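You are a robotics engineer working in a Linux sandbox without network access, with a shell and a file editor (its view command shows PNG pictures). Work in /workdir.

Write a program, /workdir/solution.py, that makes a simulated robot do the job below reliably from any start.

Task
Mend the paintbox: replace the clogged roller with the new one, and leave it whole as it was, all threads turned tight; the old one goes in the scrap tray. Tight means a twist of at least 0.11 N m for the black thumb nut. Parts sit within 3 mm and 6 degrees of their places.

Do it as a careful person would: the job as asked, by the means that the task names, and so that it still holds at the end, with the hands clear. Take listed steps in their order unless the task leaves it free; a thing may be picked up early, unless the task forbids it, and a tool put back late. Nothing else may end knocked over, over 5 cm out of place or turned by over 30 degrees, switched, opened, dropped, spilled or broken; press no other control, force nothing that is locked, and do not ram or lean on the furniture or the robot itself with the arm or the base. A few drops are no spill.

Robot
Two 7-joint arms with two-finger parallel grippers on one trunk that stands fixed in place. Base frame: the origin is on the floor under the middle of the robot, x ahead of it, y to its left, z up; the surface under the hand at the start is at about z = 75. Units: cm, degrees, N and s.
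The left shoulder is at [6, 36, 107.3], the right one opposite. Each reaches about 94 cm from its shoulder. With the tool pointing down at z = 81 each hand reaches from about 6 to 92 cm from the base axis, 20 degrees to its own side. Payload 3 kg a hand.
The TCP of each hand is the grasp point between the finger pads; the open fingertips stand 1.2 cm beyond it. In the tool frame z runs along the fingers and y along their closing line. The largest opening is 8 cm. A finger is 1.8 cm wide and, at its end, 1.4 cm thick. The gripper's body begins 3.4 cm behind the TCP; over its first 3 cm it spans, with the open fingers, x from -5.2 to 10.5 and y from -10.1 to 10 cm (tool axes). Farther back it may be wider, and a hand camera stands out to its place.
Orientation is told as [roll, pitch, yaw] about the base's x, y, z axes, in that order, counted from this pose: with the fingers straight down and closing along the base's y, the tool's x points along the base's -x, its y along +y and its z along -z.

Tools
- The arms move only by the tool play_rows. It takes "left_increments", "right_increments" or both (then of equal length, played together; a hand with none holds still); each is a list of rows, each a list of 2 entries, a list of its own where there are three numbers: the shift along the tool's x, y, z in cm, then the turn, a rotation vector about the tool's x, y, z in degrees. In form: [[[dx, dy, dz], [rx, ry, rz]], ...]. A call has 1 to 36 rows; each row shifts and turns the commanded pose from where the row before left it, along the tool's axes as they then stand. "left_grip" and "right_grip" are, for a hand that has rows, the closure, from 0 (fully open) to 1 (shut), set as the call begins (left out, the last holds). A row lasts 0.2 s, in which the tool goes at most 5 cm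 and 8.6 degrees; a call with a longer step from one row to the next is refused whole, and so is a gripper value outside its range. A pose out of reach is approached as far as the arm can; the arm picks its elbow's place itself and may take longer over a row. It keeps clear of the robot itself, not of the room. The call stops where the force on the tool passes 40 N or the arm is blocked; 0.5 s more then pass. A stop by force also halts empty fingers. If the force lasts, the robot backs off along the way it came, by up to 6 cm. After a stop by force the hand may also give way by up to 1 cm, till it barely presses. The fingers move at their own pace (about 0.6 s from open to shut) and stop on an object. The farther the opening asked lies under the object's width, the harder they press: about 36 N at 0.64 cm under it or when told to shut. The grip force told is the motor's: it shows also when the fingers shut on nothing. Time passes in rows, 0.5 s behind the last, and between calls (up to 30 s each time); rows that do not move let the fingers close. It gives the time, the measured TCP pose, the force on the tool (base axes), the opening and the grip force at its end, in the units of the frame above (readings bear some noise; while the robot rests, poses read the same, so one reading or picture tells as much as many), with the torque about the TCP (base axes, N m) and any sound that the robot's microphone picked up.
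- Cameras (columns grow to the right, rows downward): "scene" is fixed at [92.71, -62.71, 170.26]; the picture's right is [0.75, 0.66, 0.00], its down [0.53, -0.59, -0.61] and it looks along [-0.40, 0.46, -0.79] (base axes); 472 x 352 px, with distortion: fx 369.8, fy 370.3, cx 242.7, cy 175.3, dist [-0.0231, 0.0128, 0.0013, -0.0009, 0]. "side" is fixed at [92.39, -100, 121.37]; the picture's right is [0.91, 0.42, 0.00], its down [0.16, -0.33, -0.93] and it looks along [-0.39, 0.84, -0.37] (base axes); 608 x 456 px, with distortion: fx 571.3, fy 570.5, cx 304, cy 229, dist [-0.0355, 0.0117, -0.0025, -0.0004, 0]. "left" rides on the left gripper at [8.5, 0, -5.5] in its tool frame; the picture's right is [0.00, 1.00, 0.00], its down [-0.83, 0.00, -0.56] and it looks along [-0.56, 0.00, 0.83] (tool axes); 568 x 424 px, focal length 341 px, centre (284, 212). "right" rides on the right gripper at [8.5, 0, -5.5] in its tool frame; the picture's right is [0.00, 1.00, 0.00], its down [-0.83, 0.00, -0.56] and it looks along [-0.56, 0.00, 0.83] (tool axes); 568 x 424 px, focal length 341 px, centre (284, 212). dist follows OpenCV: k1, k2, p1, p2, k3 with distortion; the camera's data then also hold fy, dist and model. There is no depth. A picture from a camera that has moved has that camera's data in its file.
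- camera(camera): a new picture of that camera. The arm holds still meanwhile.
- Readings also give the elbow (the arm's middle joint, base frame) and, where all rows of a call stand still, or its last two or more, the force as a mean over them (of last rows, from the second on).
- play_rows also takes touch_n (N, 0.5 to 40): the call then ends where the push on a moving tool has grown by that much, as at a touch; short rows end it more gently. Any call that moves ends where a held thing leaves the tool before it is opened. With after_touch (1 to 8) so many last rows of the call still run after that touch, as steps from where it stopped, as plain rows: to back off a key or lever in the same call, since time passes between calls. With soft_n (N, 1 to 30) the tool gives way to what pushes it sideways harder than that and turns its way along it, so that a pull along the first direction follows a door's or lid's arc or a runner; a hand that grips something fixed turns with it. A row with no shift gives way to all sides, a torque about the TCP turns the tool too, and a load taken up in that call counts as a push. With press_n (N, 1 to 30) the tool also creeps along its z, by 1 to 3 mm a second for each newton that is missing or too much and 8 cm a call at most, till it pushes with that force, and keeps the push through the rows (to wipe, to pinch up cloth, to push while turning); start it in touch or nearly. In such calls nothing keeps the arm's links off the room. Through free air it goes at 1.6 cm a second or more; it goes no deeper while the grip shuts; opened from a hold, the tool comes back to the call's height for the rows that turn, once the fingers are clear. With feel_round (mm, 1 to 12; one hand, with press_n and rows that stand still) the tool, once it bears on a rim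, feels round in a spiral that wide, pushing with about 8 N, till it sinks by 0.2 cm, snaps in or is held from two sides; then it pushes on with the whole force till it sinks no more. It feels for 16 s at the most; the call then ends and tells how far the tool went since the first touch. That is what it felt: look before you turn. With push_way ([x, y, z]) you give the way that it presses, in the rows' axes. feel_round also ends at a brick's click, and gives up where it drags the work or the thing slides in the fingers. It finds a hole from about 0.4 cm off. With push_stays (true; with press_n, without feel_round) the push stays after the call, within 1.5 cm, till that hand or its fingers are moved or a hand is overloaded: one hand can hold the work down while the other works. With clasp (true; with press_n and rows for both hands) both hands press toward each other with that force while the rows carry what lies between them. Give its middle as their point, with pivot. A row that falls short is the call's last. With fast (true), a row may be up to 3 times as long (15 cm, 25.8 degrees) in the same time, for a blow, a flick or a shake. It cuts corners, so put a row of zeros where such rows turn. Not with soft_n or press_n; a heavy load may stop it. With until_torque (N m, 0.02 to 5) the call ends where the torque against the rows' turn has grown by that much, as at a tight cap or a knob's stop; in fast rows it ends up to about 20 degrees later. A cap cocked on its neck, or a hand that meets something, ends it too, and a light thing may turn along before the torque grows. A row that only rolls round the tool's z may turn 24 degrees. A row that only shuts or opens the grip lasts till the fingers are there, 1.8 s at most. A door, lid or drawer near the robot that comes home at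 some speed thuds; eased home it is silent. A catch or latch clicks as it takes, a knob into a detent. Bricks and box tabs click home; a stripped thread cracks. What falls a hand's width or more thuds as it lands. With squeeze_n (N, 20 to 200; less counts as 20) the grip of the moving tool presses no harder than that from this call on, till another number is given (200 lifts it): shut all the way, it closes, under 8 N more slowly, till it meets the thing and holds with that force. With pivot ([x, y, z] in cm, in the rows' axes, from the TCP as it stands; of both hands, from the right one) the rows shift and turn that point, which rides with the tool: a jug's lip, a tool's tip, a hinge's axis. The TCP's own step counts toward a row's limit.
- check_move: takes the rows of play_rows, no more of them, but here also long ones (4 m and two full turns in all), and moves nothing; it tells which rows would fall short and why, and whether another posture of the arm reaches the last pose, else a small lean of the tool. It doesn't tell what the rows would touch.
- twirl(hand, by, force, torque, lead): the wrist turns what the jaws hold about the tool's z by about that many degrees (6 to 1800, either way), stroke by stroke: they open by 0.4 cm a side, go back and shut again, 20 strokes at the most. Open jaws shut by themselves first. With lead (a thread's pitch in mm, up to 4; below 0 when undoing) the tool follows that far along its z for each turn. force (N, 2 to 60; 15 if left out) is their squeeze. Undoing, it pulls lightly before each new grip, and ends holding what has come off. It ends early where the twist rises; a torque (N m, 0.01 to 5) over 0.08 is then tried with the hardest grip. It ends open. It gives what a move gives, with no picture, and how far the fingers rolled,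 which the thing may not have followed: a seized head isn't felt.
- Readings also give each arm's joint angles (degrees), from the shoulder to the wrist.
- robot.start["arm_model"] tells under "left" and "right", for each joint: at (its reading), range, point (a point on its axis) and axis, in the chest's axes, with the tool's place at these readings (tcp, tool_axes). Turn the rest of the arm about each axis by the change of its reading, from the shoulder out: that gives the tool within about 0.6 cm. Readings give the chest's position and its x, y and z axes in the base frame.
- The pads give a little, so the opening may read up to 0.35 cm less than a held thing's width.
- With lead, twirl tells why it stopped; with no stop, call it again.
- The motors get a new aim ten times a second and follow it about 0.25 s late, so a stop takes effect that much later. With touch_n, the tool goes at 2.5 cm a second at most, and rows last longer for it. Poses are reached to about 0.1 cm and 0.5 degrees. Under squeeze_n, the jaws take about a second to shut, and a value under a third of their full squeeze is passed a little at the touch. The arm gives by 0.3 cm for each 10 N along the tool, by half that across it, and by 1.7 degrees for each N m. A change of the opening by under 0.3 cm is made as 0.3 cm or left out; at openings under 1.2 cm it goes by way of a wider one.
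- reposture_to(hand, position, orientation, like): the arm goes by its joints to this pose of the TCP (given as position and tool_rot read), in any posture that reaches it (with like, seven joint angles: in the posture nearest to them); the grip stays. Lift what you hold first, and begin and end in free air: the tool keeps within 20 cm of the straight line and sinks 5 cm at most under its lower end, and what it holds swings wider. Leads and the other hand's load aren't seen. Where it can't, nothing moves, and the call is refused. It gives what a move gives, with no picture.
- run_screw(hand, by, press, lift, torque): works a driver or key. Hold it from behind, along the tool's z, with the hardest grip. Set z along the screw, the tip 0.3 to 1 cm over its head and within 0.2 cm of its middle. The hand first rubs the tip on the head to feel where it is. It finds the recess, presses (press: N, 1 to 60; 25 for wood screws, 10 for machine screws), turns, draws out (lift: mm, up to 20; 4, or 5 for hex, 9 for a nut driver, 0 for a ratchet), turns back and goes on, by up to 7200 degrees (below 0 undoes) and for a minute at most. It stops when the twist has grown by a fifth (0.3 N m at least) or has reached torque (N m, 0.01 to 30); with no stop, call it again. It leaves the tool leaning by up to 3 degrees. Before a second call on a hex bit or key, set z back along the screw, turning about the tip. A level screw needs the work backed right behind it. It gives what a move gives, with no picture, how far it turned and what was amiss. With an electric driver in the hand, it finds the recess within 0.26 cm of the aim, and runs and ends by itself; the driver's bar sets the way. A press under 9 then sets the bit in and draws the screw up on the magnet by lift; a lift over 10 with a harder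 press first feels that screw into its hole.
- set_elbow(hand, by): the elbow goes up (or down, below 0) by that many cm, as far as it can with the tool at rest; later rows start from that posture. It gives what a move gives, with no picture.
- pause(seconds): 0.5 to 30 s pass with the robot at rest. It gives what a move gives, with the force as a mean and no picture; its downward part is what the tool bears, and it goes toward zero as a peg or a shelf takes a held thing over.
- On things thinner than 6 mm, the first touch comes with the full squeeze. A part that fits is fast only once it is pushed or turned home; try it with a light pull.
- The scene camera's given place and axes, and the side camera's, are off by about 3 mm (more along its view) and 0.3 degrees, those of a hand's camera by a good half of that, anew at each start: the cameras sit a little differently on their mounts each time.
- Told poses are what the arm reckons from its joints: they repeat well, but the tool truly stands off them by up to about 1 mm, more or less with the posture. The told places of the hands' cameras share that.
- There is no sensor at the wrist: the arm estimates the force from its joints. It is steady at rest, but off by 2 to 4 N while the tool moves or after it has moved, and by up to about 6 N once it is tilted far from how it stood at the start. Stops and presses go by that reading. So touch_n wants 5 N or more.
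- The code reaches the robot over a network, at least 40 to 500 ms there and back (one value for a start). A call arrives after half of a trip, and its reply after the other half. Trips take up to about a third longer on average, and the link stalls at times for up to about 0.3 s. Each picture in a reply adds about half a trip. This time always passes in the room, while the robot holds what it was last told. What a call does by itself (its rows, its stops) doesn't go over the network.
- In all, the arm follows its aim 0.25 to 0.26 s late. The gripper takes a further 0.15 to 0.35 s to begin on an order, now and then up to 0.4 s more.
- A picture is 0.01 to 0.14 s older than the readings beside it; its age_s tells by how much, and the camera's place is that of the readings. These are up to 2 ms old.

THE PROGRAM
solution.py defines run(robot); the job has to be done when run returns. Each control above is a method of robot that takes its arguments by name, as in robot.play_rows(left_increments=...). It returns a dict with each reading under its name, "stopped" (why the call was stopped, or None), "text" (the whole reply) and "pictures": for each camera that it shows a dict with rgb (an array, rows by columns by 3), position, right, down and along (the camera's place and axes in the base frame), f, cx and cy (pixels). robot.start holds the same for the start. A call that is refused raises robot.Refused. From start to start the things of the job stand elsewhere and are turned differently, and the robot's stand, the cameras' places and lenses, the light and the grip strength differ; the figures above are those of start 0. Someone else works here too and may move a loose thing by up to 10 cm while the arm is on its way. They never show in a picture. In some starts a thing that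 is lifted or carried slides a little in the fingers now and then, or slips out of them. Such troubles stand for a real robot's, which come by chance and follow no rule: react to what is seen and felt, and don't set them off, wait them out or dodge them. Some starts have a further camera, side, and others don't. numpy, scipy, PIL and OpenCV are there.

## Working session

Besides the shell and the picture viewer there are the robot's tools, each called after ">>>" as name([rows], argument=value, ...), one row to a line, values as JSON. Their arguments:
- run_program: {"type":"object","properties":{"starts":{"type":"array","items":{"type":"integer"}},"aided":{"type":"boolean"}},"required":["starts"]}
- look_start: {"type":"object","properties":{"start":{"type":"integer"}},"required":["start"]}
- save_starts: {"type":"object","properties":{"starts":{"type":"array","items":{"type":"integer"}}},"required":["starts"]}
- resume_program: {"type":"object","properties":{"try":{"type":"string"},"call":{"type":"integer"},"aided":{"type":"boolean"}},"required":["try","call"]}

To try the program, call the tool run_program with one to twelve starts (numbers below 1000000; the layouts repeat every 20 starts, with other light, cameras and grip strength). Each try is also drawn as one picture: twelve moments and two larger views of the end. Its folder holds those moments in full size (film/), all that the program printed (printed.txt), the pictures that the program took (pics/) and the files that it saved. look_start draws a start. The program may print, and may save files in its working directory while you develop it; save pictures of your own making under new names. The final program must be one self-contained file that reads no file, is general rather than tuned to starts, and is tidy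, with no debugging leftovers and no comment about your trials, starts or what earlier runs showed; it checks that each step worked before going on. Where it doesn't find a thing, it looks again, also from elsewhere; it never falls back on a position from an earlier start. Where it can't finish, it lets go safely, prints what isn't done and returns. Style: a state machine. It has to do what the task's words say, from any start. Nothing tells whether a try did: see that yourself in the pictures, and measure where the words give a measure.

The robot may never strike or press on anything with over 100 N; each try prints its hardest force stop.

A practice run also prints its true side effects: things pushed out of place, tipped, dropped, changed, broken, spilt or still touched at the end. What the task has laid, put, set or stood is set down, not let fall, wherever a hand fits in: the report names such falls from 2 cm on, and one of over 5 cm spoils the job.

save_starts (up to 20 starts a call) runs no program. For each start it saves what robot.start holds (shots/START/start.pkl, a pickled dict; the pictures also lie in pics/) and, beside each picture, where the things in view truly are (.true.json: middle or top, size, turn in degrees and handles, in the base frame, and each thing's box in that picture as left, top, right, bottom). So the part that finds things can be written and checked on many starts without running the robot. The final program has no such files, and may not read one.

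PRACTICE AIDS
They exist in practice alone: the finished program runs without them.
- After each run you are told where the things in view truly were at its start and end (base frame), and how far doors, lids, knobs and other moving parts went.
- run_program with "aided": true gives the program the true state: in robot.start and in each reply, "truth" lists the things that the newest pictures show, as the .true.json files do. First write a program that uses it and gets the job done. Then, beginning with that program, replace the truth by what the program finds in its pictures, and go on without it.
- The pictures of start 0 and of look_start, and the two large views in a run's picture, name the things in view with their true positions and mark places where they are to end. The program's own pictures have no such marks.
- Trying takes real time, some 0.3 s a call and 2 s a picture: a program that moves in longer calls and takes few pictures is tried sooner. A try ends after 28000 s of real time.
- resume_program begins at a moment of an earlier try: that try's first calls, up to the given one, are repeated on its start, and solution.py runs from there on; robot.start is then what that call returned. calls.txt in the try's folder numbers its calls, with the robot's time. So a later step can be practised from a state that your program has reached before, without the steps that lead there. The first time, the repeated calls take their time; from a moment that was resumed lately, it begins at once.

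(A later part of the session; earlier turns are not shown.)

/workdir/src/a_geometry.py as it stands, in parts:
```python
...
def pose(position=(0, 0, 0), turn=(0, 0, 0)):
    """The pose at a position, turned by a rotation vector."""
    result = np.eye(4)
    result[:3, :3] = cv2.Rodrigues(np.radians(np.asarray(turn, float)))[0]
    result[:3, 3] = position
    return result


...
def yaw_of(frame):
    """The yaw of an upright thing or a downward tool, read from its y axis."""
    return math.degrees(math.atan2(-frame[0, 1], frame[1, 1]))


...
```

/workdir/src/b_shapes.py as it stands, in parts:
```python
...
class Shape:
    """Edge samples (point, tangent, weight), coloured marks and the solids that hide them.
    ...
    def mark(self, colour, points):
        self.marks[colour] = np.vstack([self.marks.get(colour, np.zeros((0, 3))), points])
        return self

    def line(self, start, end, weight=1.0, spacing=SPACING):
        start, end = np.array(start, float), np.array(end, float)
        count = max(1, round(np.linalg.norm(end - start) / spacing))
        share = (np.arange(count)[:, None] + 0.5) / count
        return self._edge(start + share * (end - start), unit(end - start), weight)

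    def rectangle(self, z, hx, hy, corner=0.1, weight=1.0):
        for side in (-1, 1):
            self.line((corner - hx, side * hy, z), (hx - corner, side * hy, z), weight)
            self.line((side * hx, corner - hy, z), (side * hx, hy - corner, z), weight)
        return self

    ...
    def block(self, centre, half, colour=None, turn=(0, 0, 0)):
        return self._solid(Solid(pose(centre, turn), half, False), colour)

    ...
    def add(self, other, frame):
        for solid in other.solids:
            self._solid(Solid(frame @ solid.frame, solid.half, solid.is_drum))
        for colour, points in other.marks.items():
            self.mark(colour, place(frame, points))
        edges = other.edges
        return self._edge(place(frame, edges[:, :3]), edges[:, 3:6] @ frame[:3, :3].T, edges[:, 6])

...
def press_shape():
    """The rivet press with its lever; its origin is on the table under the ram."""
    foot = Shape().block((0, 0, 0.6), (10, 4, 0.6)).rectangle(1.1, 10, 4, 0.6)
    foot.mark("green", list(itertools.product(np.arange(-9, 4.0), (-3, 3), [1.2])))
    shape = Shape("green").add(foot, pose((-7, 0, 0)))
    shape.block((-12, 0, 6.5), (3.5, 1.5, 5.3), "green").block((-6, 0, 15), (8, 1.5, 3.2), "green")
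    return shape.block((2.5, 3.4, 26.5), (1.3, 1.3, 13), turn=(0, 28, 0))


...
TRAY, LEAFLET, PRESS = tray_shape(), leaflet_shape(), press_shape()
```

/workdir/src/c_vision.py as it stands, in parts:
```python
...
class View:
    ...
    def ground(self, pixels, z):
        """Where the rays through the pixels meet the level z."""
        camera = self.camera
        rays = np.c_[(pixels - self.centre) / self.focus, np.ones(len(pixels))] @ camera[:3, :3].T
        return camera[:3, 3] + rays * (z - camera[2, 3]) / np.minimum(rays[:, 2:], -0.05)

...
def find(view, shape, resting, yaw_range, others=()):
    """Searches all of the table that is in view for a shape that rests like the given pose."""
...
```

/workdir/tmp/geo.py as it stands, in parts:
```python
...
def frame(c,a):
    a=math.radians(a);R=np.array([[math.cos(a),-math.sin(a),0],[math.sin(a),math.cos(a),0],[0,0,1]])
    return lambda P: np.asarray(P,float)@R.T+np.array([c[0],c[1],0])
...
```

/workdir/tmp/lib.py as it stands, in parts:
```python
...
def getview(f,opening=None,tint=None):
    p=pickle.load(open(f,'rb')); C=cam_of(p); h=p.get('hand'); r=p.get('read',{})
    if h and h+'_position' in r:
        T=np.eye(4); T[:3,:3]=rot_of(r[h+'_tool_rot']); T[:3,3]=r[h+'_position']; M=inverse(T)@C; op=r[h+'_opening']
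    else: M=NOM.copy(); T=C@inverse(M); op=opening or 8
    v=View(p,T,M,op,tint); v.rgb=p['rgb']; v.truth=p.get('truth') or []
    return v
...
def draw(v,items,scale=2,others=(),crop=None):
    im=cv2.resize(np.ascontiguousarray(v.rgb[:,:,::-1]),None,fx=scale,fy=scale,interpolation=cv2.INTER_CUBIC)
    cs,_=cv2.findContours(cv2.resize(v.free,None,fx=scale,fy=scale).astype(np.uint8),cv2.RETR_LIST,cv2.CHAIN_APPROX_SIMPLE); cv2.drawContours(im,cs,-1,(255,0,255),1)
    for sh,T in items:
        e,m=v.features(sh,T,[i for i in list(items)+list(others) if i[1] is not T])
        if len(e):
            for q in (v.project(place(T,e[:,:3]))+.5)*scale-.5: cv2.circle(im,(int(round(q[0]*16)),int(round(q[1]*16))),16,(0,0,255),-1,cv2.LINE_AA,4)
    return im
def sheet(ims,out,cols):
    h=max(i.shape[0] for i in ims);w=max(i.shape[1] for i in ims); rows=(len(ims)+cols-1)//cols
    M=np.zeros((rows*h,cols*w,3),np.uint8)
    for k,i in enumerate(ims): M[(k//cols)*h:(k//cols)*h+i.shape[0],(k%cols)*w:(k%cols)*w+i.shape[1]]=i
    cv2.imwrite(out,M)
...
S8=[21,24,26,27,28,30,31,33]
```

```bash
cd /workdir; cat tmp/lib.py; cat dev/base.py; cat dev/e6*; cat dev/e7*
```

```text
import sys, glob, pickle, json, time, os
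sys.path.insert(0,'/workdir/tmp'); sys.path.insert(0,'/workdir/dev')
for _f in sorted(glob.glob('/workdir/src/[a-z]_*.py')): exec(compile(open(_f).read(),_f,'exec'))
from base import rot_of
def cam_of(p):
    C=np.eye(4); C[:3,0]=p['right']; C[:3,1]=p['down']; C[:3,2]=p['along']; C[:3,3]=p['position']
    u,_,v=np.linalg.svd(C[:3,:3]); C[:3,:3]=u@v; return C
NOM=np.eye(4); NOM[:3,0]=[0,1,0]; NOM[:3,2]=[-.5625,0,.8268]; NOM[:3,1]=np.cross(NOM[:3,2],NOM[:3,0]); NOM[:3,3]=[8.5,0,-5.52]
def getview(f,opening=None,tint=None):
    p=pickle.load(open(f,'rb')); C=cam_of(p); h=p.get('hand'); r=p.get('read',{})
    if h and h+'_position' in r:
        T=np.eye(4); T[:3,:3]=rot_of(r[h+'_tool_rot']); T[:3,3]=r[h+'_position']; M=inverse(T)@C; op=r[h+'_opening']
    else: M=NOM.copy(); T=C@inverse(M); op=opening or 8
    v=View(p,T,M,op,tint); v.rgb=p['rgb']; v.truth=p.get('truth') or []
    return v
def tru(v,name):
    out=[]
    for t in v.truth:
        if t['name']==name:
            c=np.array(t['centre'],float)
            if name in('paintbox','scrap tray','roller rest','roller cover'): c[2]=t['foot_top_z'][0]
            out.append(upright(c,t['yaw']))
    return out
def draw(v,items,scale=2,others=(),crop=None):
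    im=cv2.resize(np.ascontiguousarray(v.rgb[:,:,::-1]),None,fx=scale,fy=scale,interpolation=cv2.INTER_CUBIC)
    cs,_=cv2.findContours(cv2.resize(v.free,None,fx=scale,fy=scale).astype(np.uint8),cv2.RETR_LIST,cv2.CHAIN_APPROX_SIMPLE); cv2.drawContours(im,cs,-1,(255,0,255),1)
    for sh,T in items:
        e,m=v.features(sh,T,[i for i in list(items)+list(others) if i[1] is not T])
        if len(e):
            for q in (v.project(place(T,e[:,:3]))+.5)*scale-.5: cv2.circle(im,(int(round(q[0]*16)),int(round(q[1]*16))),16,(0,0,255),-1,cv2.LINE_AA,4)
    return im
def sheet(ims,out,cols):
    h=max(i.shape[0] for i in ims);w=max(i.shape[1] for i in ims); rows=(len(ims)+cols-1)//cols
    M=np.zeros((rows*h,cols*w,3),np.uint8)
    for k,i in enumerate(ims): M[(k//cols)*h:(k//cols)*h+i.shape[0],(k%cols)*w:(k%cols)*w+i.shape[1]]=i
    cv2.imwrite(out,M)
def whole(roller=OLD_ROLLER,nuts=(-1,1),cover=True):
    s=Shape('navy').add(BODY,np.eye(4))
    if roller: s.add(roller,pose(AXLE_Z*Z))
    if cover: s.add(COVER,pose(BODY_TOP*Z))
    for k in nuts: s.add(NUT,pose((k*STUD_X,0,COVER_TOP+NUT_HALF)))
    return s
S8=[21,24,26,27,28,30,31,33]
import math, pickle, json
import numpy as np
import cv2
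from scipy.spatial.transform import Rotation as Rot

R0 = np.diag([-1.0, 1.0, -1.0])
def rot_of(rpy):
    return Rot.from_euler('xyz', rpy, degrees=True).as_matrix() @ R0
def down(yaw, pitch=0.0, roll=0.0):
    return Rot.from_euler('xyz', [roll, pitch, yaw], degrees=True).as_matrix() @ R0
def uv(a):
    return np.array([math.cos(math.radians(a)), math.sin(math.radians(a)), 0])
def extra(r):
    return ' | '.join(l for l in r['text'].split('\n') if not l.startswith(('left_','right_','chest','time')) and 'allow' not in l)
def truth(r, name):
    return [x for x in r['truth'] if x['name'] == name]
Z = [[0,0,0],[0,0,0]]
class Arm:
    def __init__(s, robot, h):
        s.robot = robot; s.h = h; s.r = robot.start; s.p, s.R = s.pose()
    def pose(s):
        return np.array(s.r[s.h+'_position'], float), rot_of(s.r[s.h+'_tool_rot'])
    def st(s, tag=''):
        r = s.r; h = s.h
        print(tag, r['time'], r[h+'_position'], 'e', (s.pose()[0]-s.p).round(2), r[h+'_tool_rot'], 'F', r[h+'_force'], 'T', r[h+'_ft_torque'][2], 'op', r[h+'_opening'], r[h+'_grasp_force'], 'J7', r[h+'_joint angles'][6], extra(r))
    def play(s, rows, grip=None, free=True, **k):
        if grip is not None: k[s.h+'_grip'] = float(np.clip(1-grip/8.0, 0, 1))
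        q = []; err = np.zeros(6); unit = np.array([.01]*3+[.1]*3)
        for r in rows:
            w = np.r_[r[0], r[1]] + err
            v = np.round(w/unit)*unit; err = w - v
            q.append([[round(float(x),2) for x in v[:3]], [round(float(x),1) for x in v[3:]]])
            s.p = s.p + s.R @ v[:3]; s.R = s.R @ Rot.from_rotvec(v[3:], degrees=True).as_matrix()
        k[s.h+'_increments'] = q
        s.r = s.robot.play_rows(**k)
        s.sync(free, 'press_n' in k)
        return s.r
    def sync(s, free=True, force=False):
        p, R = s.pose()
        rv = Rot.from_matrix(s.R.T @ R).as_rotvec()
        if force or s.r['stopped'] or (free and (np.linalg.norm(p-s.p) > 0.25 or np.degrees(np.linalg.norm(rv)) > 1.2)):
            s.p, s.R = p, R
        elif free:
            s.p = s.p + 0.2*(p-s.p); s.R = s.R @ Rot.from_rotvec(0.2*rv).as_matrix()
    def go(s, p, R=None, step=4.0, turn=8.0, grip=None, **k):
        if R is None: R = s.R
        rv = Rot.from_matrix(s.R.T @ R).as_rotvec(); d = np.array(p, float) - s.p
        n = max(1, int(math.ceil(max(np.linalg.norm(d)/step, np.degrees(np.linalg.norm(rv))/turn))))
        rows = []; Rc = s.R
        for i in range(n):
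            rows.append([Rc.T @ d / n, np.degrees(rv/n)])
            Rc = Rc @ Rot.from_rotvec(rv/n).as_matrix()
        for i in range(0, n, 36):
            s.play(rows[i:i+36], grip, **k)
        return s.r
    def dz(s, d, step=1.0, **k):
        return s.go(s.p + [0,0,d], step=step, **k)
    def grip(s, opening, **k):
        return s.play([Z], grip=opening, free=False, **k)
    def roll(s, deg, dz=0.0, per=23.0, **k):
        n = int(math.ceil(abs(deg)/per))
        return s.play([[[0,0,dz/n],[0,0,deg/n]]]*n, **k)
    def pic(s, name=None, names=(), cam=None):
        cam = cam or s.h
        r = s.robot.camera(camera=cam); p = r['pictures'][cam]; s.last = r
        if name:
            d = dict(p); d['truth'] = r.get('truth'); d['read'] = {k: v for k, v in s.r.items() if k not in ('pictures','truth')}; d['hand'] = s.h
            pickle.dump(d, open(name+'.pkl','wb'))
        if names: print('   TRUTH', [(t['name'][:9], t.get('centre'), t['yaw'], t.get('tilt')) for t in r['truth'] if t['name'] in names])
        return p
NB = ('black thumb nut','paintbox'); CB = ('roller cover', 'paintbox'); RB = ('clogged roller', 'new roller', 'paintbox')
def run(robot):
    A = Arm(robot, 'right')
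    box = truth(robot.start, 'paintbox')[0]
    c = np.array(box['centre']); a = box['yaw']+0.4
    u = uv(a)
    A.go([A.p[0], A.p[1], 110])
    A.go([c[0], c[1], 110])
    for sgn, park in ((-1, (36, -8)), (1, (33, -2))):
        n = c + sgn*5.2*u
        A.go([n[0], n[1], 86], down(a), grip=2.7)
        A.go([n[0], n[1], 82.5], down(a))
        A.dz(-1.55, 0.5); A.st('at nut')
        A.roll(120)
        for i in range(9):
            A.grip(0, squeeze_n=20)
            A.roll(-270, dz=-0.075, free=False)
            if i == 8: break
            A.grip(2.7)
            A.roll(270)
        A.st('turned')
        A.dz(0.4, free=False); A.st('pull')
        A.dz(2.5); A.st('lift')
        A.roll(150); A.pic('nut_hand%d' % sgn, NB)
        A.go([park[0], park[1], 84.5], down(0))
        A.go([park[0], park[1], 77.2], down(0))
        A.dz(-1.2, 0.2, touch_n=6); A.st('down')
        A.grip(3.5); A.dz(3); A.pic('nut_table%d' % sgn, NB)
        A.dz(6, 3)
    A.go([c[0], c[1], 86], down(a), grip=5); A.pic('cover0', CB)
    A.go([c[0], c[1], 80.95], step=1); A.st('at cover')
    A.grip(0, squeeze_n=30); A.st('grip'); A.pic('cover1', CB)
    A.dz(2.2, 0.3); A.st('lifted'); A.pic('cover2', CB)
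    A.dz(3); A.go([36, 9, 86], down(0)); A.pic('cover3', CB)
    A.go([36, 9, 77.6]); A.dz(-1.2, 0.2, touch_n=6); A.st('down')
    A.grip(5); A.dz(4); A.pic('cover4', CB); A.dz(6, 3)
    for k, (dy, z, pitch, fw) in enumerate([(0, 84, 0, 0), (-90, 84, 0, 0), (-90, 86, 25, 5), (-45, 84, 0, 0)]):
        A.go(np.array([c[0], c[1], z]) + fw*uv(a+dy), down(a+dy, pitch)); A.pic('open%d' % k, RB)
def run(robot):
    B = Arm(robot, 'right')
    B.go([B.p[0], B.p[1], 112], down(0)); B.go([30, -40, 115]); B.st('parked')
    A = Arm(robot, 'left'); A.r = B.r
    c = np.array([48.9, 2.56, 0]); a = 44.6; u = uv(a)
    A.go([c[0], c[1], 103]); A.go([c[0], c[1], 83], down(a-90), grip=4.0); A.pic('r0', RB)
    A.go([c[0], c[1], 78.8], step=0.7); A.st('at old')
    A.grip(0, squeeze_n=30); A.st('grip'); A.pic('r1', RB)
    A.dz(4, 0.5); A.st('lifted'); A.pic('r2', RB)
    A.dz(3); A.go([39.8, 23.2, 86], down(31)); A.pic('r3', RB)
    A.go([39.8, 23.2, 78.0]); A.dz(-1.2, 0.2, touch_n=6); A.st('down')
    A.grip(4.5); A.dz(8, 2); A.pic('r4', RB)
    n = np.array([56.2, -17.4, 0])
    A.go([n[0], n[1], 88], down(81-90)); A.go([n[0], n[1], 82], grip=5); A.pic('r5', RB)
    A.go([n[0], n[1], 78.1], step=0.7); A.st('at new')
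    A.grip(0, squeeze_n=30); A.st('grip'); A.dz(4, 0.5); A.st('lifted'); A.pic('r6', RB)
    A.dz(4); A.go([c[0], c[1], 86], down(a-90)); A.go([c[0], c[1], 81]); A.pic('r7', RB)
    A.dz(-1.2, 0.4); A.dz(-1.5, 0.15, touch_n=6); A.st('down')
    A.grip(4.0); A.dz(4, 1); A.pic('r8', RB)
    A.dz(3); A.go([36.07, 9, 86], down(0), grip=5); A.go([36.07, 9, 76.95], step=1.5)
    A.grip(0, squeeze_n=30); A.st('grip cover'); A.dz(9, 2); A.go([c[0], c[1], 86], down(a)); A.go([c[0], c[1], 83]); A.pic('c0', CB)
    A.dz(-2.5, 0.15, touch_n=6); A.st('down')
    A.grip(4.5); A.dz(4, 1); A.pic('c1', CB)
    for sgn, park in ((-1, (36, -8)), (1, (32.9, -2))):
        n = c + sgn*5.2*u
        A.go([park[0], park[1], 85], down(0), grip=3.5); A.go([park[0], park[1], 76.45], step=1.5)
        A.grip(0, squeeze_n=20); A.dz(8, 2); A.go([n[0], n[1], 84.5], down(a)); A.go([n[0], n[1], 82.6]); A.pic('nb%d' % sgn, NB)
        A.dz(-1.5, 0.15, touch_n=6); A.st('nut down')
        A.dz(0.05)
        A.roll(-120); A.st('back')
        for i in range(10):
            A.grip(0, squeeze_n=30)
            A.roll(240, dz=0.067, free=False); A.st('turn')
            if i in (0, 7, 8, 9): A.pic(None, NB)
            A.grip(2.7)
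            if i == 9: break
            A.roll(-240)
        A.roll(-120); A.dz(4); A.pic('ne%d' % sgn, NB)
```

```bash
cd /workdir; cat tmp/t10.py; cat tmp/k3.py; cat tmp/t7.py | head -60
```

```text
exec(open('tmp/lib.py').read())
ims=[]; W=whole()
for s in S8:
    v=getview(f'runs/010_start{s}/left_s0.pkl'); F=find(v,PRESS,pose((0,0,75)),12); r=[t for t in v.truth if t['name']=='rivet press ram']
    G=find(v,TRAY,pose((0,0,75)),45); G2=[x for x in G if apart(x.frame,G[0].frame)>2]
    print(s,'press',[(f.frame[:2,3].round(1).tolist(),round(f.merit,2)) for f in F[:2]],r[0]['centre'] if r else '','tray %.2f/%.2f'%(G[0].merit,G2[0].merit))
    if s in (24,31): 
        im=draw(v,[(PRESS,F[0].frame)],1.5); ims.append(im)
    vs=[getview(f'runs/010_start{s}/box{k}.pkl',tint=v.tint) for k in range(3)]; M0=vs[2].mount
    for x in vs: x.tool=x.camera@inverse(M0); x.mount=M0
    T=tru(vs[0],'paintbox')[0]; fr=[match(x,W,T,(.6,.6,0,0,0,2),play=np.array([0,0,.3,.4,.4,0])).frame for x in vs]
    M,B=calibrate(vs,W,fr,()); print('    calib',(M-M0)[:3,3].round(2),rotation_vector(M@inverse(M0)).round(2),'box err',(B-T)[:2,3].round(2),[np.round((refine([x],W,B,np.array([1,1,.2,0,0,2]))-B)[:3,3],3).tolist() for x in vs],[round(Fit(x,W,B).support,2) for x in vs])
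st=pickle.load(open('shots/11/start.pkl','rb'))
for cam,k in(('side',1.4),('scene',1.8)):
    p=st['pictures'][cam]; C=cam_of(p); im=cv2.resize(np.ascontiguousarray(p['rgb'][:,:,::-1]),None,fx=k,fy=k,interpolation=cv2.INTER_CUBIC)
    for so in PRESS.solids:
        c=np.array(list(itertools.product((-1,1),repeat=3)))*so.half; l=place(inverse(C)@pose((84,20,75))@so.frame,c); q=((np.array([p['cx'],p['cy']])+p['f']*l[:,:2]/l[:,2:])*k).astype(np.int32)
        cv2.polylines(im,[cv2.convexHull(q)],True,(0,0,255),1)
    ims.append(im)
sheet(ims,'tmp/a.png',2)
import pickle, numpy as np, sys, cv2
sys.path.insert(0,'dev'); sys.path.insert(0,'tmp')
from base import rot_of
from geo import *
def off(g,a,b):
    a=np.array(a);b=np.array(b);t=(b-a)/np.linalg.norm(b-a);n=np.array([-t[1],t[0]])
    s=np.linspace(.15,.85,30)[:,None,None];d=np.arange(-10,10.01,.25)
    P=(a+(b-a)*s+n*d[None,:,None]).astype(np.float32)
    pr=cv2.remap(g,P[...,0],P[...,1],cv2.INTER_LINEAR).mean(0);gr=np.abs(np.gradient(pr));k=gr.argmax();w=gr[max(k-6,0):k+7]**2
    return (d[max(k-6,0):k+7]*w).sum()/w.sum()
for s in range(20):
    st=pickle.load(open(f'shots/{s}/start.pkl','rb'))
    for h in ('left',):
        p=st['pictures'][h]; R=rot_of(st[h+'_tool_rot']); g=p['rgb'].astype(np.float32).mean(2)
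        tcp=proj(p,st[h+'_position'])
        l=off(g,(108.4,306.6),(83.4,354.1)); r=off(g,(567-108.4,306.6),(567-83.4,354.1))
        l2=off(g,(83.4,354.1),(106.6,390.9)); r2=off(g,(567-83.4,354.1),(567-106.6,390.9))
        print(s,h,'told tcp',tcp.round(1),'edges %.1f %.1f %.1f %.1f'%(l,r,l2,r2))
exec(open('tmp/lib.py').read())
def chroma(v):
    L=np.log(cv2.GaussianBlur(v.image,(0,0),1.5)+6); return np.dstack([L[...,0]-L[...,1],L[...,2]-L[...,1],L[...,1]-np.median(L[...,1])])
for s in S8:
    for n in ('left_s0','right_s0','box0','tray0'):
        v=getview(f'runs/010_start{s}/{n}.pkl'); C=chroma(v)
        q=C[(v.free>0)&(C[...,2]>-.4)]; lo=np.percentile(q[:,0],10); m=q[q[:,0]<lo+.07]; mat=np.median(m,0)
        T=tru(v,'paintbox'); T2=tru(v,'scrap tray')
        g=np.median(sample(C,v.project(place(T[0],[(x,y,4.5) for x in(-3.3,3.3) for y in(-2,-1,0,1,2)]))),0) if T else np.zeros(3)
        g2=np.median(sample(C,v.project(place(T2[0],[(x,y,.4) for x in(-3.3,0,3.3) for y in(-2,0,2)]))),0) if T2 else np.zeros(3)
        print(s,'%-8s'%n,'mat',mat.round(2),'share %.2f'%(len(m)/len(q)),'cover-mat',(g-mat).round(2) if T else '','tray-mat',(g2-mat).round(2) if T2 else '')
```

View /workdir/start0/pics/000_scene.png

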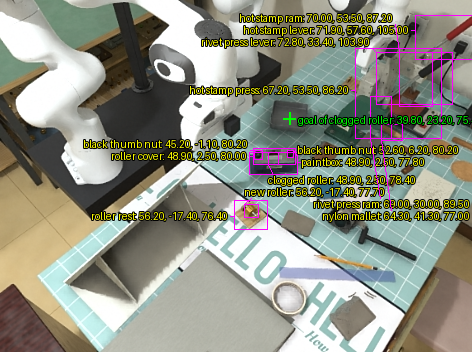

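View /workdir/start0/pics/000_side.png

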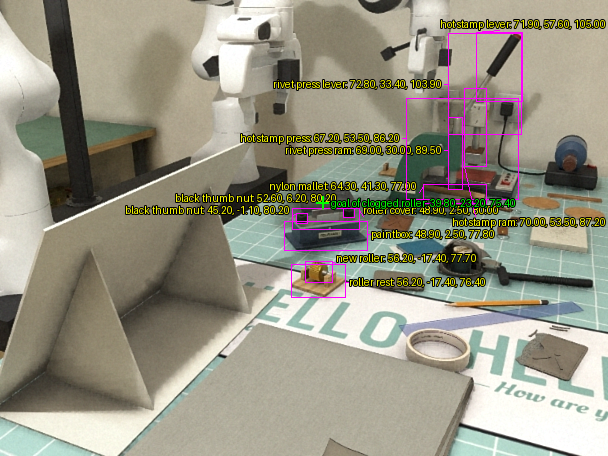

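```bash
cd /workdir; cat > tmp/t11.py <<'E'
exec(open('tmp/lib.py').read())
ims=[]
for s in (21,24,31,33):
    v=getview(f'runs/010_start{s}/left_s0.pkl'); r=[t for t in v.truth if t['name']=='rivet press ram']
    print(s,r[0]['centre'] if r else None, [t['name'] for t in v.truth])
    if r:
        T=pose((*r[0]['centre'][:2],75)); im=draw(v,[(PRESS,T)],1.6)
    else: im=draw(v,[],1.6)
    ims.append(im)
sheet(ims,'tmp/a.png',2)
E
python3 tmp/t11.py
```

```text
21 [69.0, 40.0, 89.5] ['paintbox', 'new roller', 'roller cover', 'black thumb nut', 'black thumb nut', 'clogged roller', 'scrap tin', 'rivet press lever', 'leaflet', 'rivet press ram']
24 [79.0, 20.0, 89.5] ['paintbox', 'new roller', 'roller cover', 'black thumb nut', 'black thumb nut', 'clogged roller', 'scrap tin', 'rivet press lever', 'rivet press ram', 'scrap tray', 'hot stamp lever']
31 None ['paintbox', 'new roller', 'roller cover', 'black thumb nut', 'black thumb nut', 'clogged roller', 'scrap tin', 'rivet press lever']
33 [74.0, 25.0, 89.5] ['paintbox', 'new roller', 'roller cover', 'black thumb nut', 'black thumb nut', 'clogged roller', 'scrap tin', 'rivet press lever', 'rivet press ram', 'hot stamp lever', 'scrap tray']
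```

View /workdir/tmp/a.png

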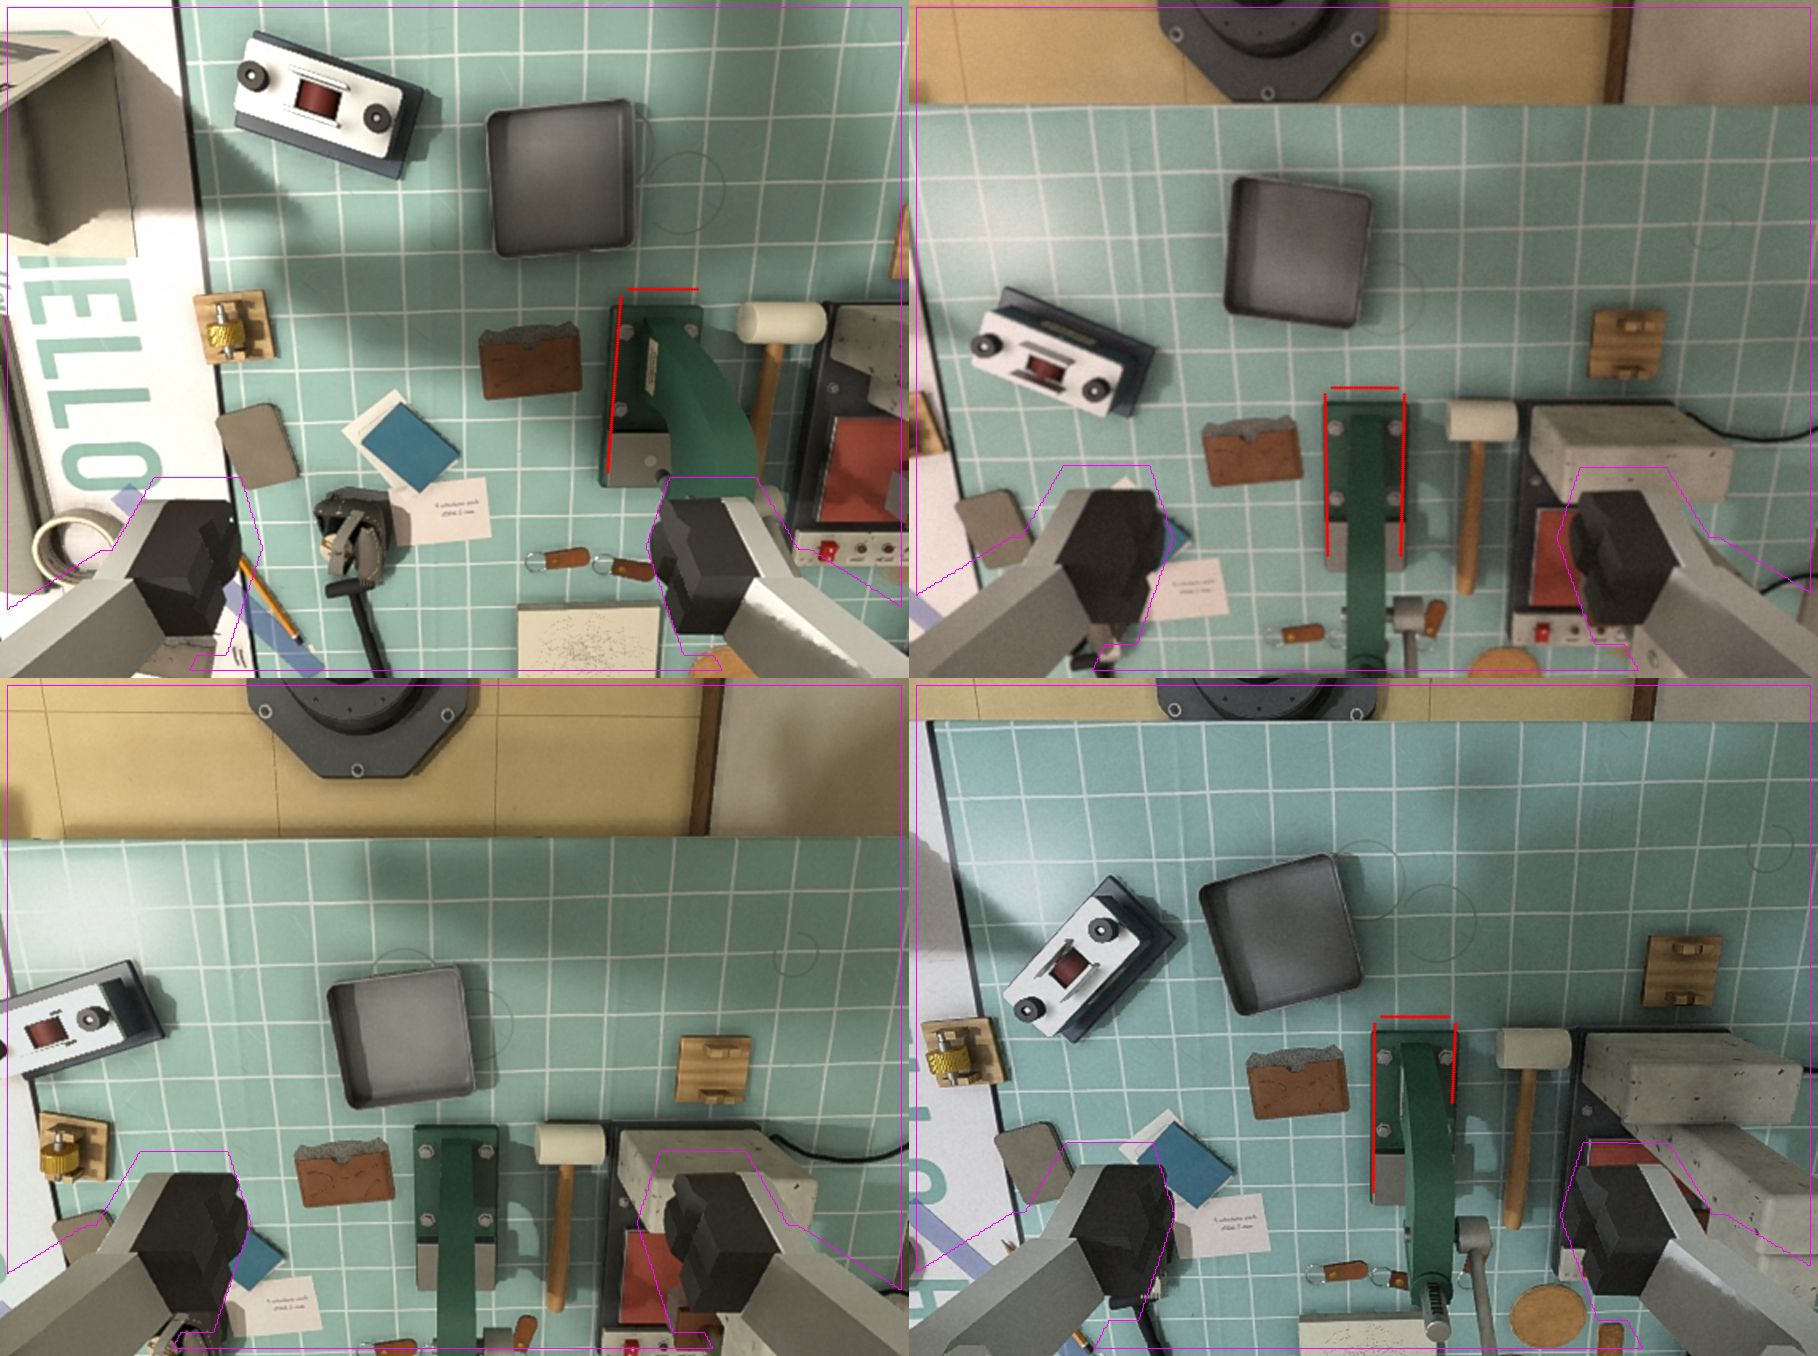

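```bash
cd /workdir; cat > tmp/t11.py <<'E'
exec(open('tmp/lib.py').read())
v=getview('runs/010_start24/left_s0.pkl')
P=(np.array([(1324,403),(1409,403),(1327,571),(1405,571),(1329,523),(1403,523)])-[909,0]+.5)/1.6-.5
for z in (76.2,77): print(z,(v.ground(P,z)-[79,20,75]).round(1).tolist())
v=getview('runs/010_start21/left_s0.pkl')
P=(np.array([(612,305),(702,305),(600,485),(611,433),(611,487)])+.5)/1.6-.5
for z in (76.2,77): print(z,(v.ground(P,z)-[69,40,75]).round(1).tolist())
E
python3 tmp/t11.py
python3 - <<'E'
import re
s=open('/workdir/src/b_shapes.py').read()
old=s[s.index('    foot = Shape().block((0, 0, 0.6), (10, 4, 0.6))'):s.index('    shape.block((-12, 0, 6.5)')]
new='''    foot = Shape().block((0, 0, 0.7), (9.4, 4.4, 0.7)).rectangle(1.3, 9.4, 4.4, 0.4)
    foot.line((3.6, -3.8, 1.4), (3.6, 3.8, 1.4))
    foot.mark("green", list(itertools.product(np.arange(-8.5, 3.0), (-3.7, -2.2, 2.2, 3.7), [1.4])))
    shape = Shape("green").add(foot, pose((-6.3, 0, 0)))
'''
open('/workdir/src/b_shapes.py','w').write(s.replace(old,new))
E
cat > tmp/t12.py <<'E'
exec(open('tmp/lib.py').read())
ims=[]
for s in S8:
    v=getview(f'runs/010_start{s}/left_s0.pkl'); t=time.time(); F=find(v,PRESS,pose((0,0,75)),0); r=[t for t in v.truth if t['name']=='rivet press ram']
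    print(s,[(f.frame[:2,3].round(1).tolist(),round(f.support,2),round(f.colour,2),round(f.merit,2)) for f in F[:3]],r[0]['centre'] if r else '', round(time.time()-t,1))
    if s in (21,31): ims+= [draw(v,[(PRESS,F[0].frame)],1.3), cv2.resize(cv2.cvtColor((v.colours['green']*255).astype(np.uint8),cv2.COLOR_GRAY2BGR),None,fx=1.3,fy=1.3)]
sheet(ims,'tmp/a.png',2)
E
python3 tmp/t12.py
```

```text
76.2 [[-15.4, -4.1, 1.2], [-15.4, 4.5, 1.2], [4.2, -4.0, 1.2], [4.2, 4.5, 1.2], [-1.7, -3.7, 1.2], [-1.7, 4.2, 1.2]]
77 [[-15.7, -4.0, 2.0], [-15.7, 4.5, 2.0], [3.6, -4.0, 2.0], [3.6, 4.5, 2.0], [-2.2, -3.7, 2.0], [-2.2, 4.1, 2.0]]
76.2 [[-15.4, -4.8, 1.2], [-15.4, 3.9, 1.2], [3.8, -4.7, 1.2], [-2.1, -4.0, 1.2], [4.1, -3.5, 1.2]]
77 [[-15.6, -5.0, 2.0], [-15.6, 3.5, 2.0], [3.4, -4.9, 2.0], [-2.4, -4.2, 2.0], [3.6, -3.8, 2.0]]
21 [([69.3, 39.4], 0.98, np.float32(0.53), 0.71), ([69.3, 39.4], 0.98, np.float32(0.53), 0.71), ([69.4, 42.7], 0.54, np.float32(0.61), 0.42)] [69.0, 40.0, 89.5] 0.1
24 [([79.0, 20.1], 0.97, np.float32(0.53), 0.71), ([58.1, 23.6], 0.27, np.float32(0.03), 0.04)] [79.0, 20.0, 89.5] 0.1
26 [([79.1, 40.0], 0.98, np.float32(0.74), 0.85), ([79.2, 42.4], 0.6, np.float32(0.71), 0.5), ([60.6, 31.0], 0.71, np.float32(0.03), 0.13)]  0.1
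27 [([84.1, 29.7], 0.98, np.float32(0.53), 0.71), ([84.1, 29.7], 0.98, np.float32(0.53), 0.71), ([68.1, 26.7], 0.46, np.float32(0.21), 0.21)]  0.1
28 [([78.7, 20.4], 0.99, np.float32(0.62), 0.78), ([67.3, 20.4], 0.47, np.float32(0.21), 0.21)] [79.0, 20.0, 89.5] 0.1
30 [([69.2, 24.9], 0.95, np.float32(0.38), 0.59), ([69.2, 24.9], 0.95, np.float32(0.38), 0.59), ([75.0, 29.5], 0.55, np.float32(0.22), 0.26)] [69.0, 25.0, 89.5] 0.1
31 [([84.0, 20.2], 0.99, np.float32(0.57), 0.75), ([67.2, 19.1], 0.5, np.float32(0.18), 0.21), ([82.2, 11.3], 0.74, np.float32(0.0), 0.0)]  0.1
33 [([74.0, 25.0], 0.97, np.float32(0.44), 0.64), ([68.6, 25.0], 0.58, np.float32(0.44), 0.39), ([83.3, 29.7], 0.58, np.float32(0.37), 0.35)] [74.0, 25.0, 89.5] 0.1
```

View /workdir/tmp/a.png

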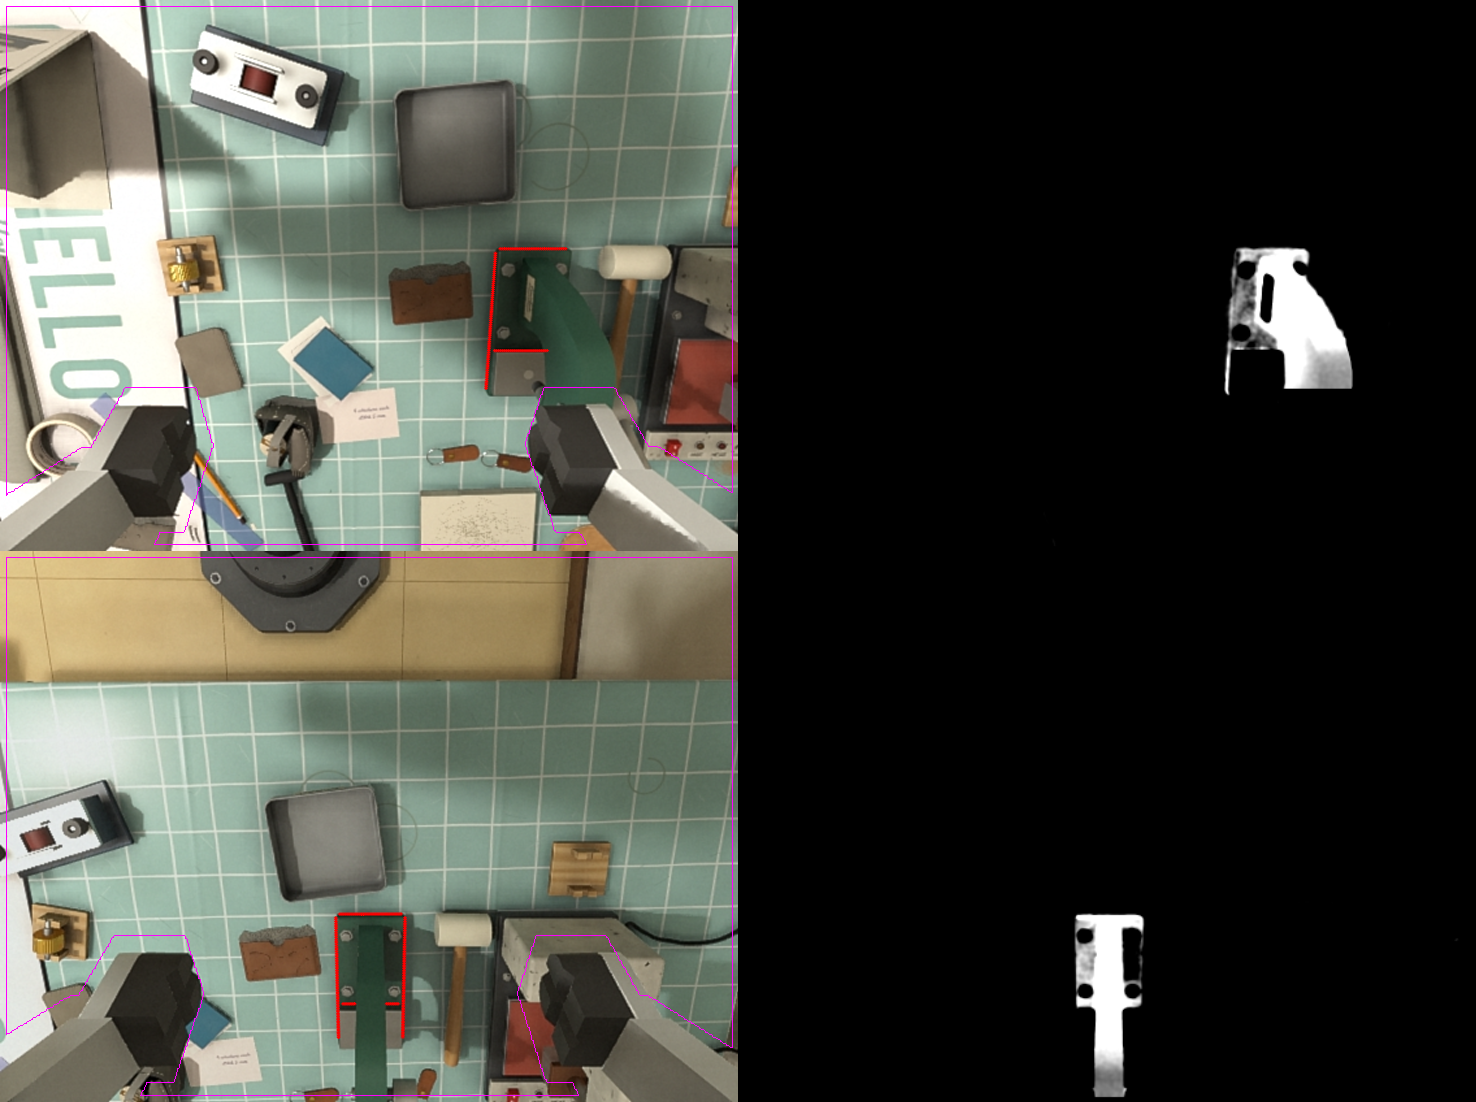

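```bash
cd /workdir; cat > tmp/t13.py <<'E'
exec(open('tmp/lib.py').read())
tint=None
ims=[]
names=['008_start0/nut_hand1','008_start0/nut_table1','008_start0/cover1','008_start0/cover3','009_start0/r0','009_start0/r2','009_start0/r4','009_start0/r6','009_start0/r7','009_start0/c0','009_start0/nb1','009_start0/ne1']
for n in names:
    v=getview(f'runs/{n}.pkl'); print(n,v.tool[:3,3].round(2),round(yaw_of(v.tool),1),[(t['name'],t['centre'],t['yaw'],t.get('tilt')) for t in v.truth if t['name'] in('paintbox','black thumb nut','roller cover','new roller','clogged roller')])
    ims.append(draw(v,[],1))
sheet(ims,'tmp/a.png',3)
E
python3 tmp/t13.py
```

```text
008_start0/nut_hand1 [52.54  6.26 84.51] 45.1 [('paintbox', [48.9, 2.6, 77.8], 45.0, 0), ('new roller', [56.2, -17.4, 77.7], 81.0, 0), ('roller cover', [48.9, 2.6, 80.0], 45.0, 0), ('black thumb nut', [36.0, -8.0, 75.7], 120.0, 0), ('black thumb nut', [52.6, 6.1, 83.8], 163.0, 0), ('clogged roller', [48.9, 2.6, 78.4], 45.0, 0)]
008_start0/nut_table1 [32.93 -1.95 79.44] 0.3 [('paintbox', [48.9, 2.6, 77.8], 45.0, 0), ('new roller', [56.2, -17.4, 77.7], 81.0, 0), ('roller cover', [48.9, 2.6, 80.0], 45.0, 0), ('black thumb nut', [36.0, -8.0, 75.7], 120.0, 0), ('black thumb nut', [32.9, -2.0, 75.7], 118.0, 0), ('clogged roller', [48.9, 2.6, 78.4], 45.0, 0)]
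008_start0/cover1 [48.84  2.52 80.99] 44.4 [('paintbox', [48.9, 2.6, 77.8], 45.0, 0), ('new roller', [56.2, -17.4, 77.7], 81.0, 0), ('roller cover', [49.0, 2.5, 80.0], 44.0, 0), ('black thumb nut', [36.0, -8.0, 75.7], 120.0, 0), ('black thumb nut', [32.9, -2.0, 75.7], 118.0, 0), ('clogged roller', [48.9, 2.6, 78.4], 44.0, 0)]
008_start0/cover3 [35.99  9.08 86.05] 0.5 [('paintbox', [48.9, 2.6, 77.8], 45.0, 0), ('new roller', [56.2, -17.4, 77.7], 81.0, 0), ('roller cover', [36.1, 9.0, 85.1], 1.0, 0), ('black thumb nut', [36.0, -8.0, 75.7], 120.0, 0), ('black thumb nut', [32.9, -2.0, 75.7], 118.0, 0), ('clogged roller', [48.9, 2.6, 78.4], 44.0, 0)]
009_start0/r0 [48.93  2.69 82.97] -45.1 [('paintbox', [48.9, 2.6, 77.8], 45.0, 0), ('new roller', [56.2, -17.4, 77.7], 81.0, 0), ('roller cover', [36.1, 9.0, 76.0], 0.0, 0), ('black thumb nut', [36.0, -8.0, 75.7], 120.0, 0), ('black thumb nut', [32.9, -2.0, 75.7], 118.0, 0), ('clogged roller', [48.9, 2.6, 78.4], 44.0, 0)]
009_start0/r2 [48.94  2.65 82.86] -45.1 [('paintbox', [48.9, 2.6, 77.8], 45.0, 0), ('new roller', [56.2, -17.4, 77.7], 81.0, 0), ('roller cover', [36.1, 9.0, 76.0], 0.0, 0), ('black thumb nut', [36.0, -8.0, 75.7], 120.0, 0), ('black thumb nut', [32.9, -2.0, 75.7], 118.0, 0), ('clogged roller', [48.9, 2.6, 82.5], 45.0, 0)]
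009_start0/r4 [39.87 23.31 85.4 ] 30.8 [('paintbox', [48.9, 2.6, 77.8], 45.0, 0), ('new roller', [56.2, -17.4, 77.7], 81.0, 0), ('roller cover', [36.1, 9.0, 76.0], 0.0, 0), ('black thumb nut', [36.0, -8.0, 75.7], 120.0, 0), ('black thumb nut', [32.9, -2.0, 75.7], 118.0, 0), ('clogged roller', [39.8, 23.2, 77.0], 121.0, 4)]
009_start0/r6 [ 56.29 -17.36  82.12] -8.7 [('paintbox', [48.9, 2.6, 77.8], 45.0, 0), ('new roller', [56.2, -17.5, 81.7], 81.0, 0), ('roller cover', [36.1, 9.0, 76.0], 0.0, 0), ('black thumb nut', [36.0, -8.0, 75.7], 120.0, 0), ('black thumb nut', [32.9, -2.0, 75.7], 118.0, 0), ('clogged roller', [39.8, 23.2, 77.0], 121.0, 4)]
009_start0/r7 [48.95  2.63 80.92] -45.3 [('paintbox', [48.9, 2.6, 77.8], 45.0, 0), ('new roller', [48.9, 2.5, 80.5], 45.0, 1), ('roller cover', [36.1, 9.0, 76.0], 0.0, 0), ('black thumb nut', [36.0, -8.0, 75.7], 120.0, 0), ('black thumb nut', [32.9, -2.0, 75.7], 118.0, 0), ('clogged roller', [39.8, 23.2, 77.0], 121.0, 4)]
009_start0/c0 [48.97  2.62 82.98] 44.7 [('paintbox', [48.9, 2.6, 77.8], 45.0, 0), ('new roller', [48.9, 2.6, 78.4], 45.0, 0), ('roller cover', [49.0, 2.6, 82.1], 45.0, 0), ('black thumb nut', [36.0, -8.0, 75.7], 120.0, 0), ('black thumb nut', [32.9, -2.0, 75.7], 118.0, 0), ('clogged roller', [39.8, 23.2, 77.0], 121.0, 4)]
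009_start0/nb1 [52.65  6.32 82.61] 44.4 [('paintbox', [48.9, 2.5, 77.8], 45.0, 0), ('new roller', [48.9, 2.6, 78.4], 45.0, 0), ('roller cover', [49.0, 2.5, 80.0], 45.0, 0), ('black thumb nut', [45.2, -1.2, 80.2], 152.0, 0), ('black thumb nut', [52.7, 6.2, 81.9], 162.0, 0), ('clogged roller', [39.8, 23.2, 77.0], 121.0, 4)]
009_start0/ne1 [52.58  6.06 85.28] 11.9 [('paintbox', [51.2, 0.4, 77.8], 27.0, 0), ('new roller', [51.2, 0.4, 78.4], 27.0, 0), ('roller cover', [51.3, 0.3, 80.0], 28.0, 0), ('black thumb nut', [46.6, -2.0, 80.2], 135.0, 0), ('black thumb nut', [76.9, -7.1, 76.1], 145.0, 90), ('clogged roller', [39.8, 23.2, 77.0], 121.0, 4)]
```

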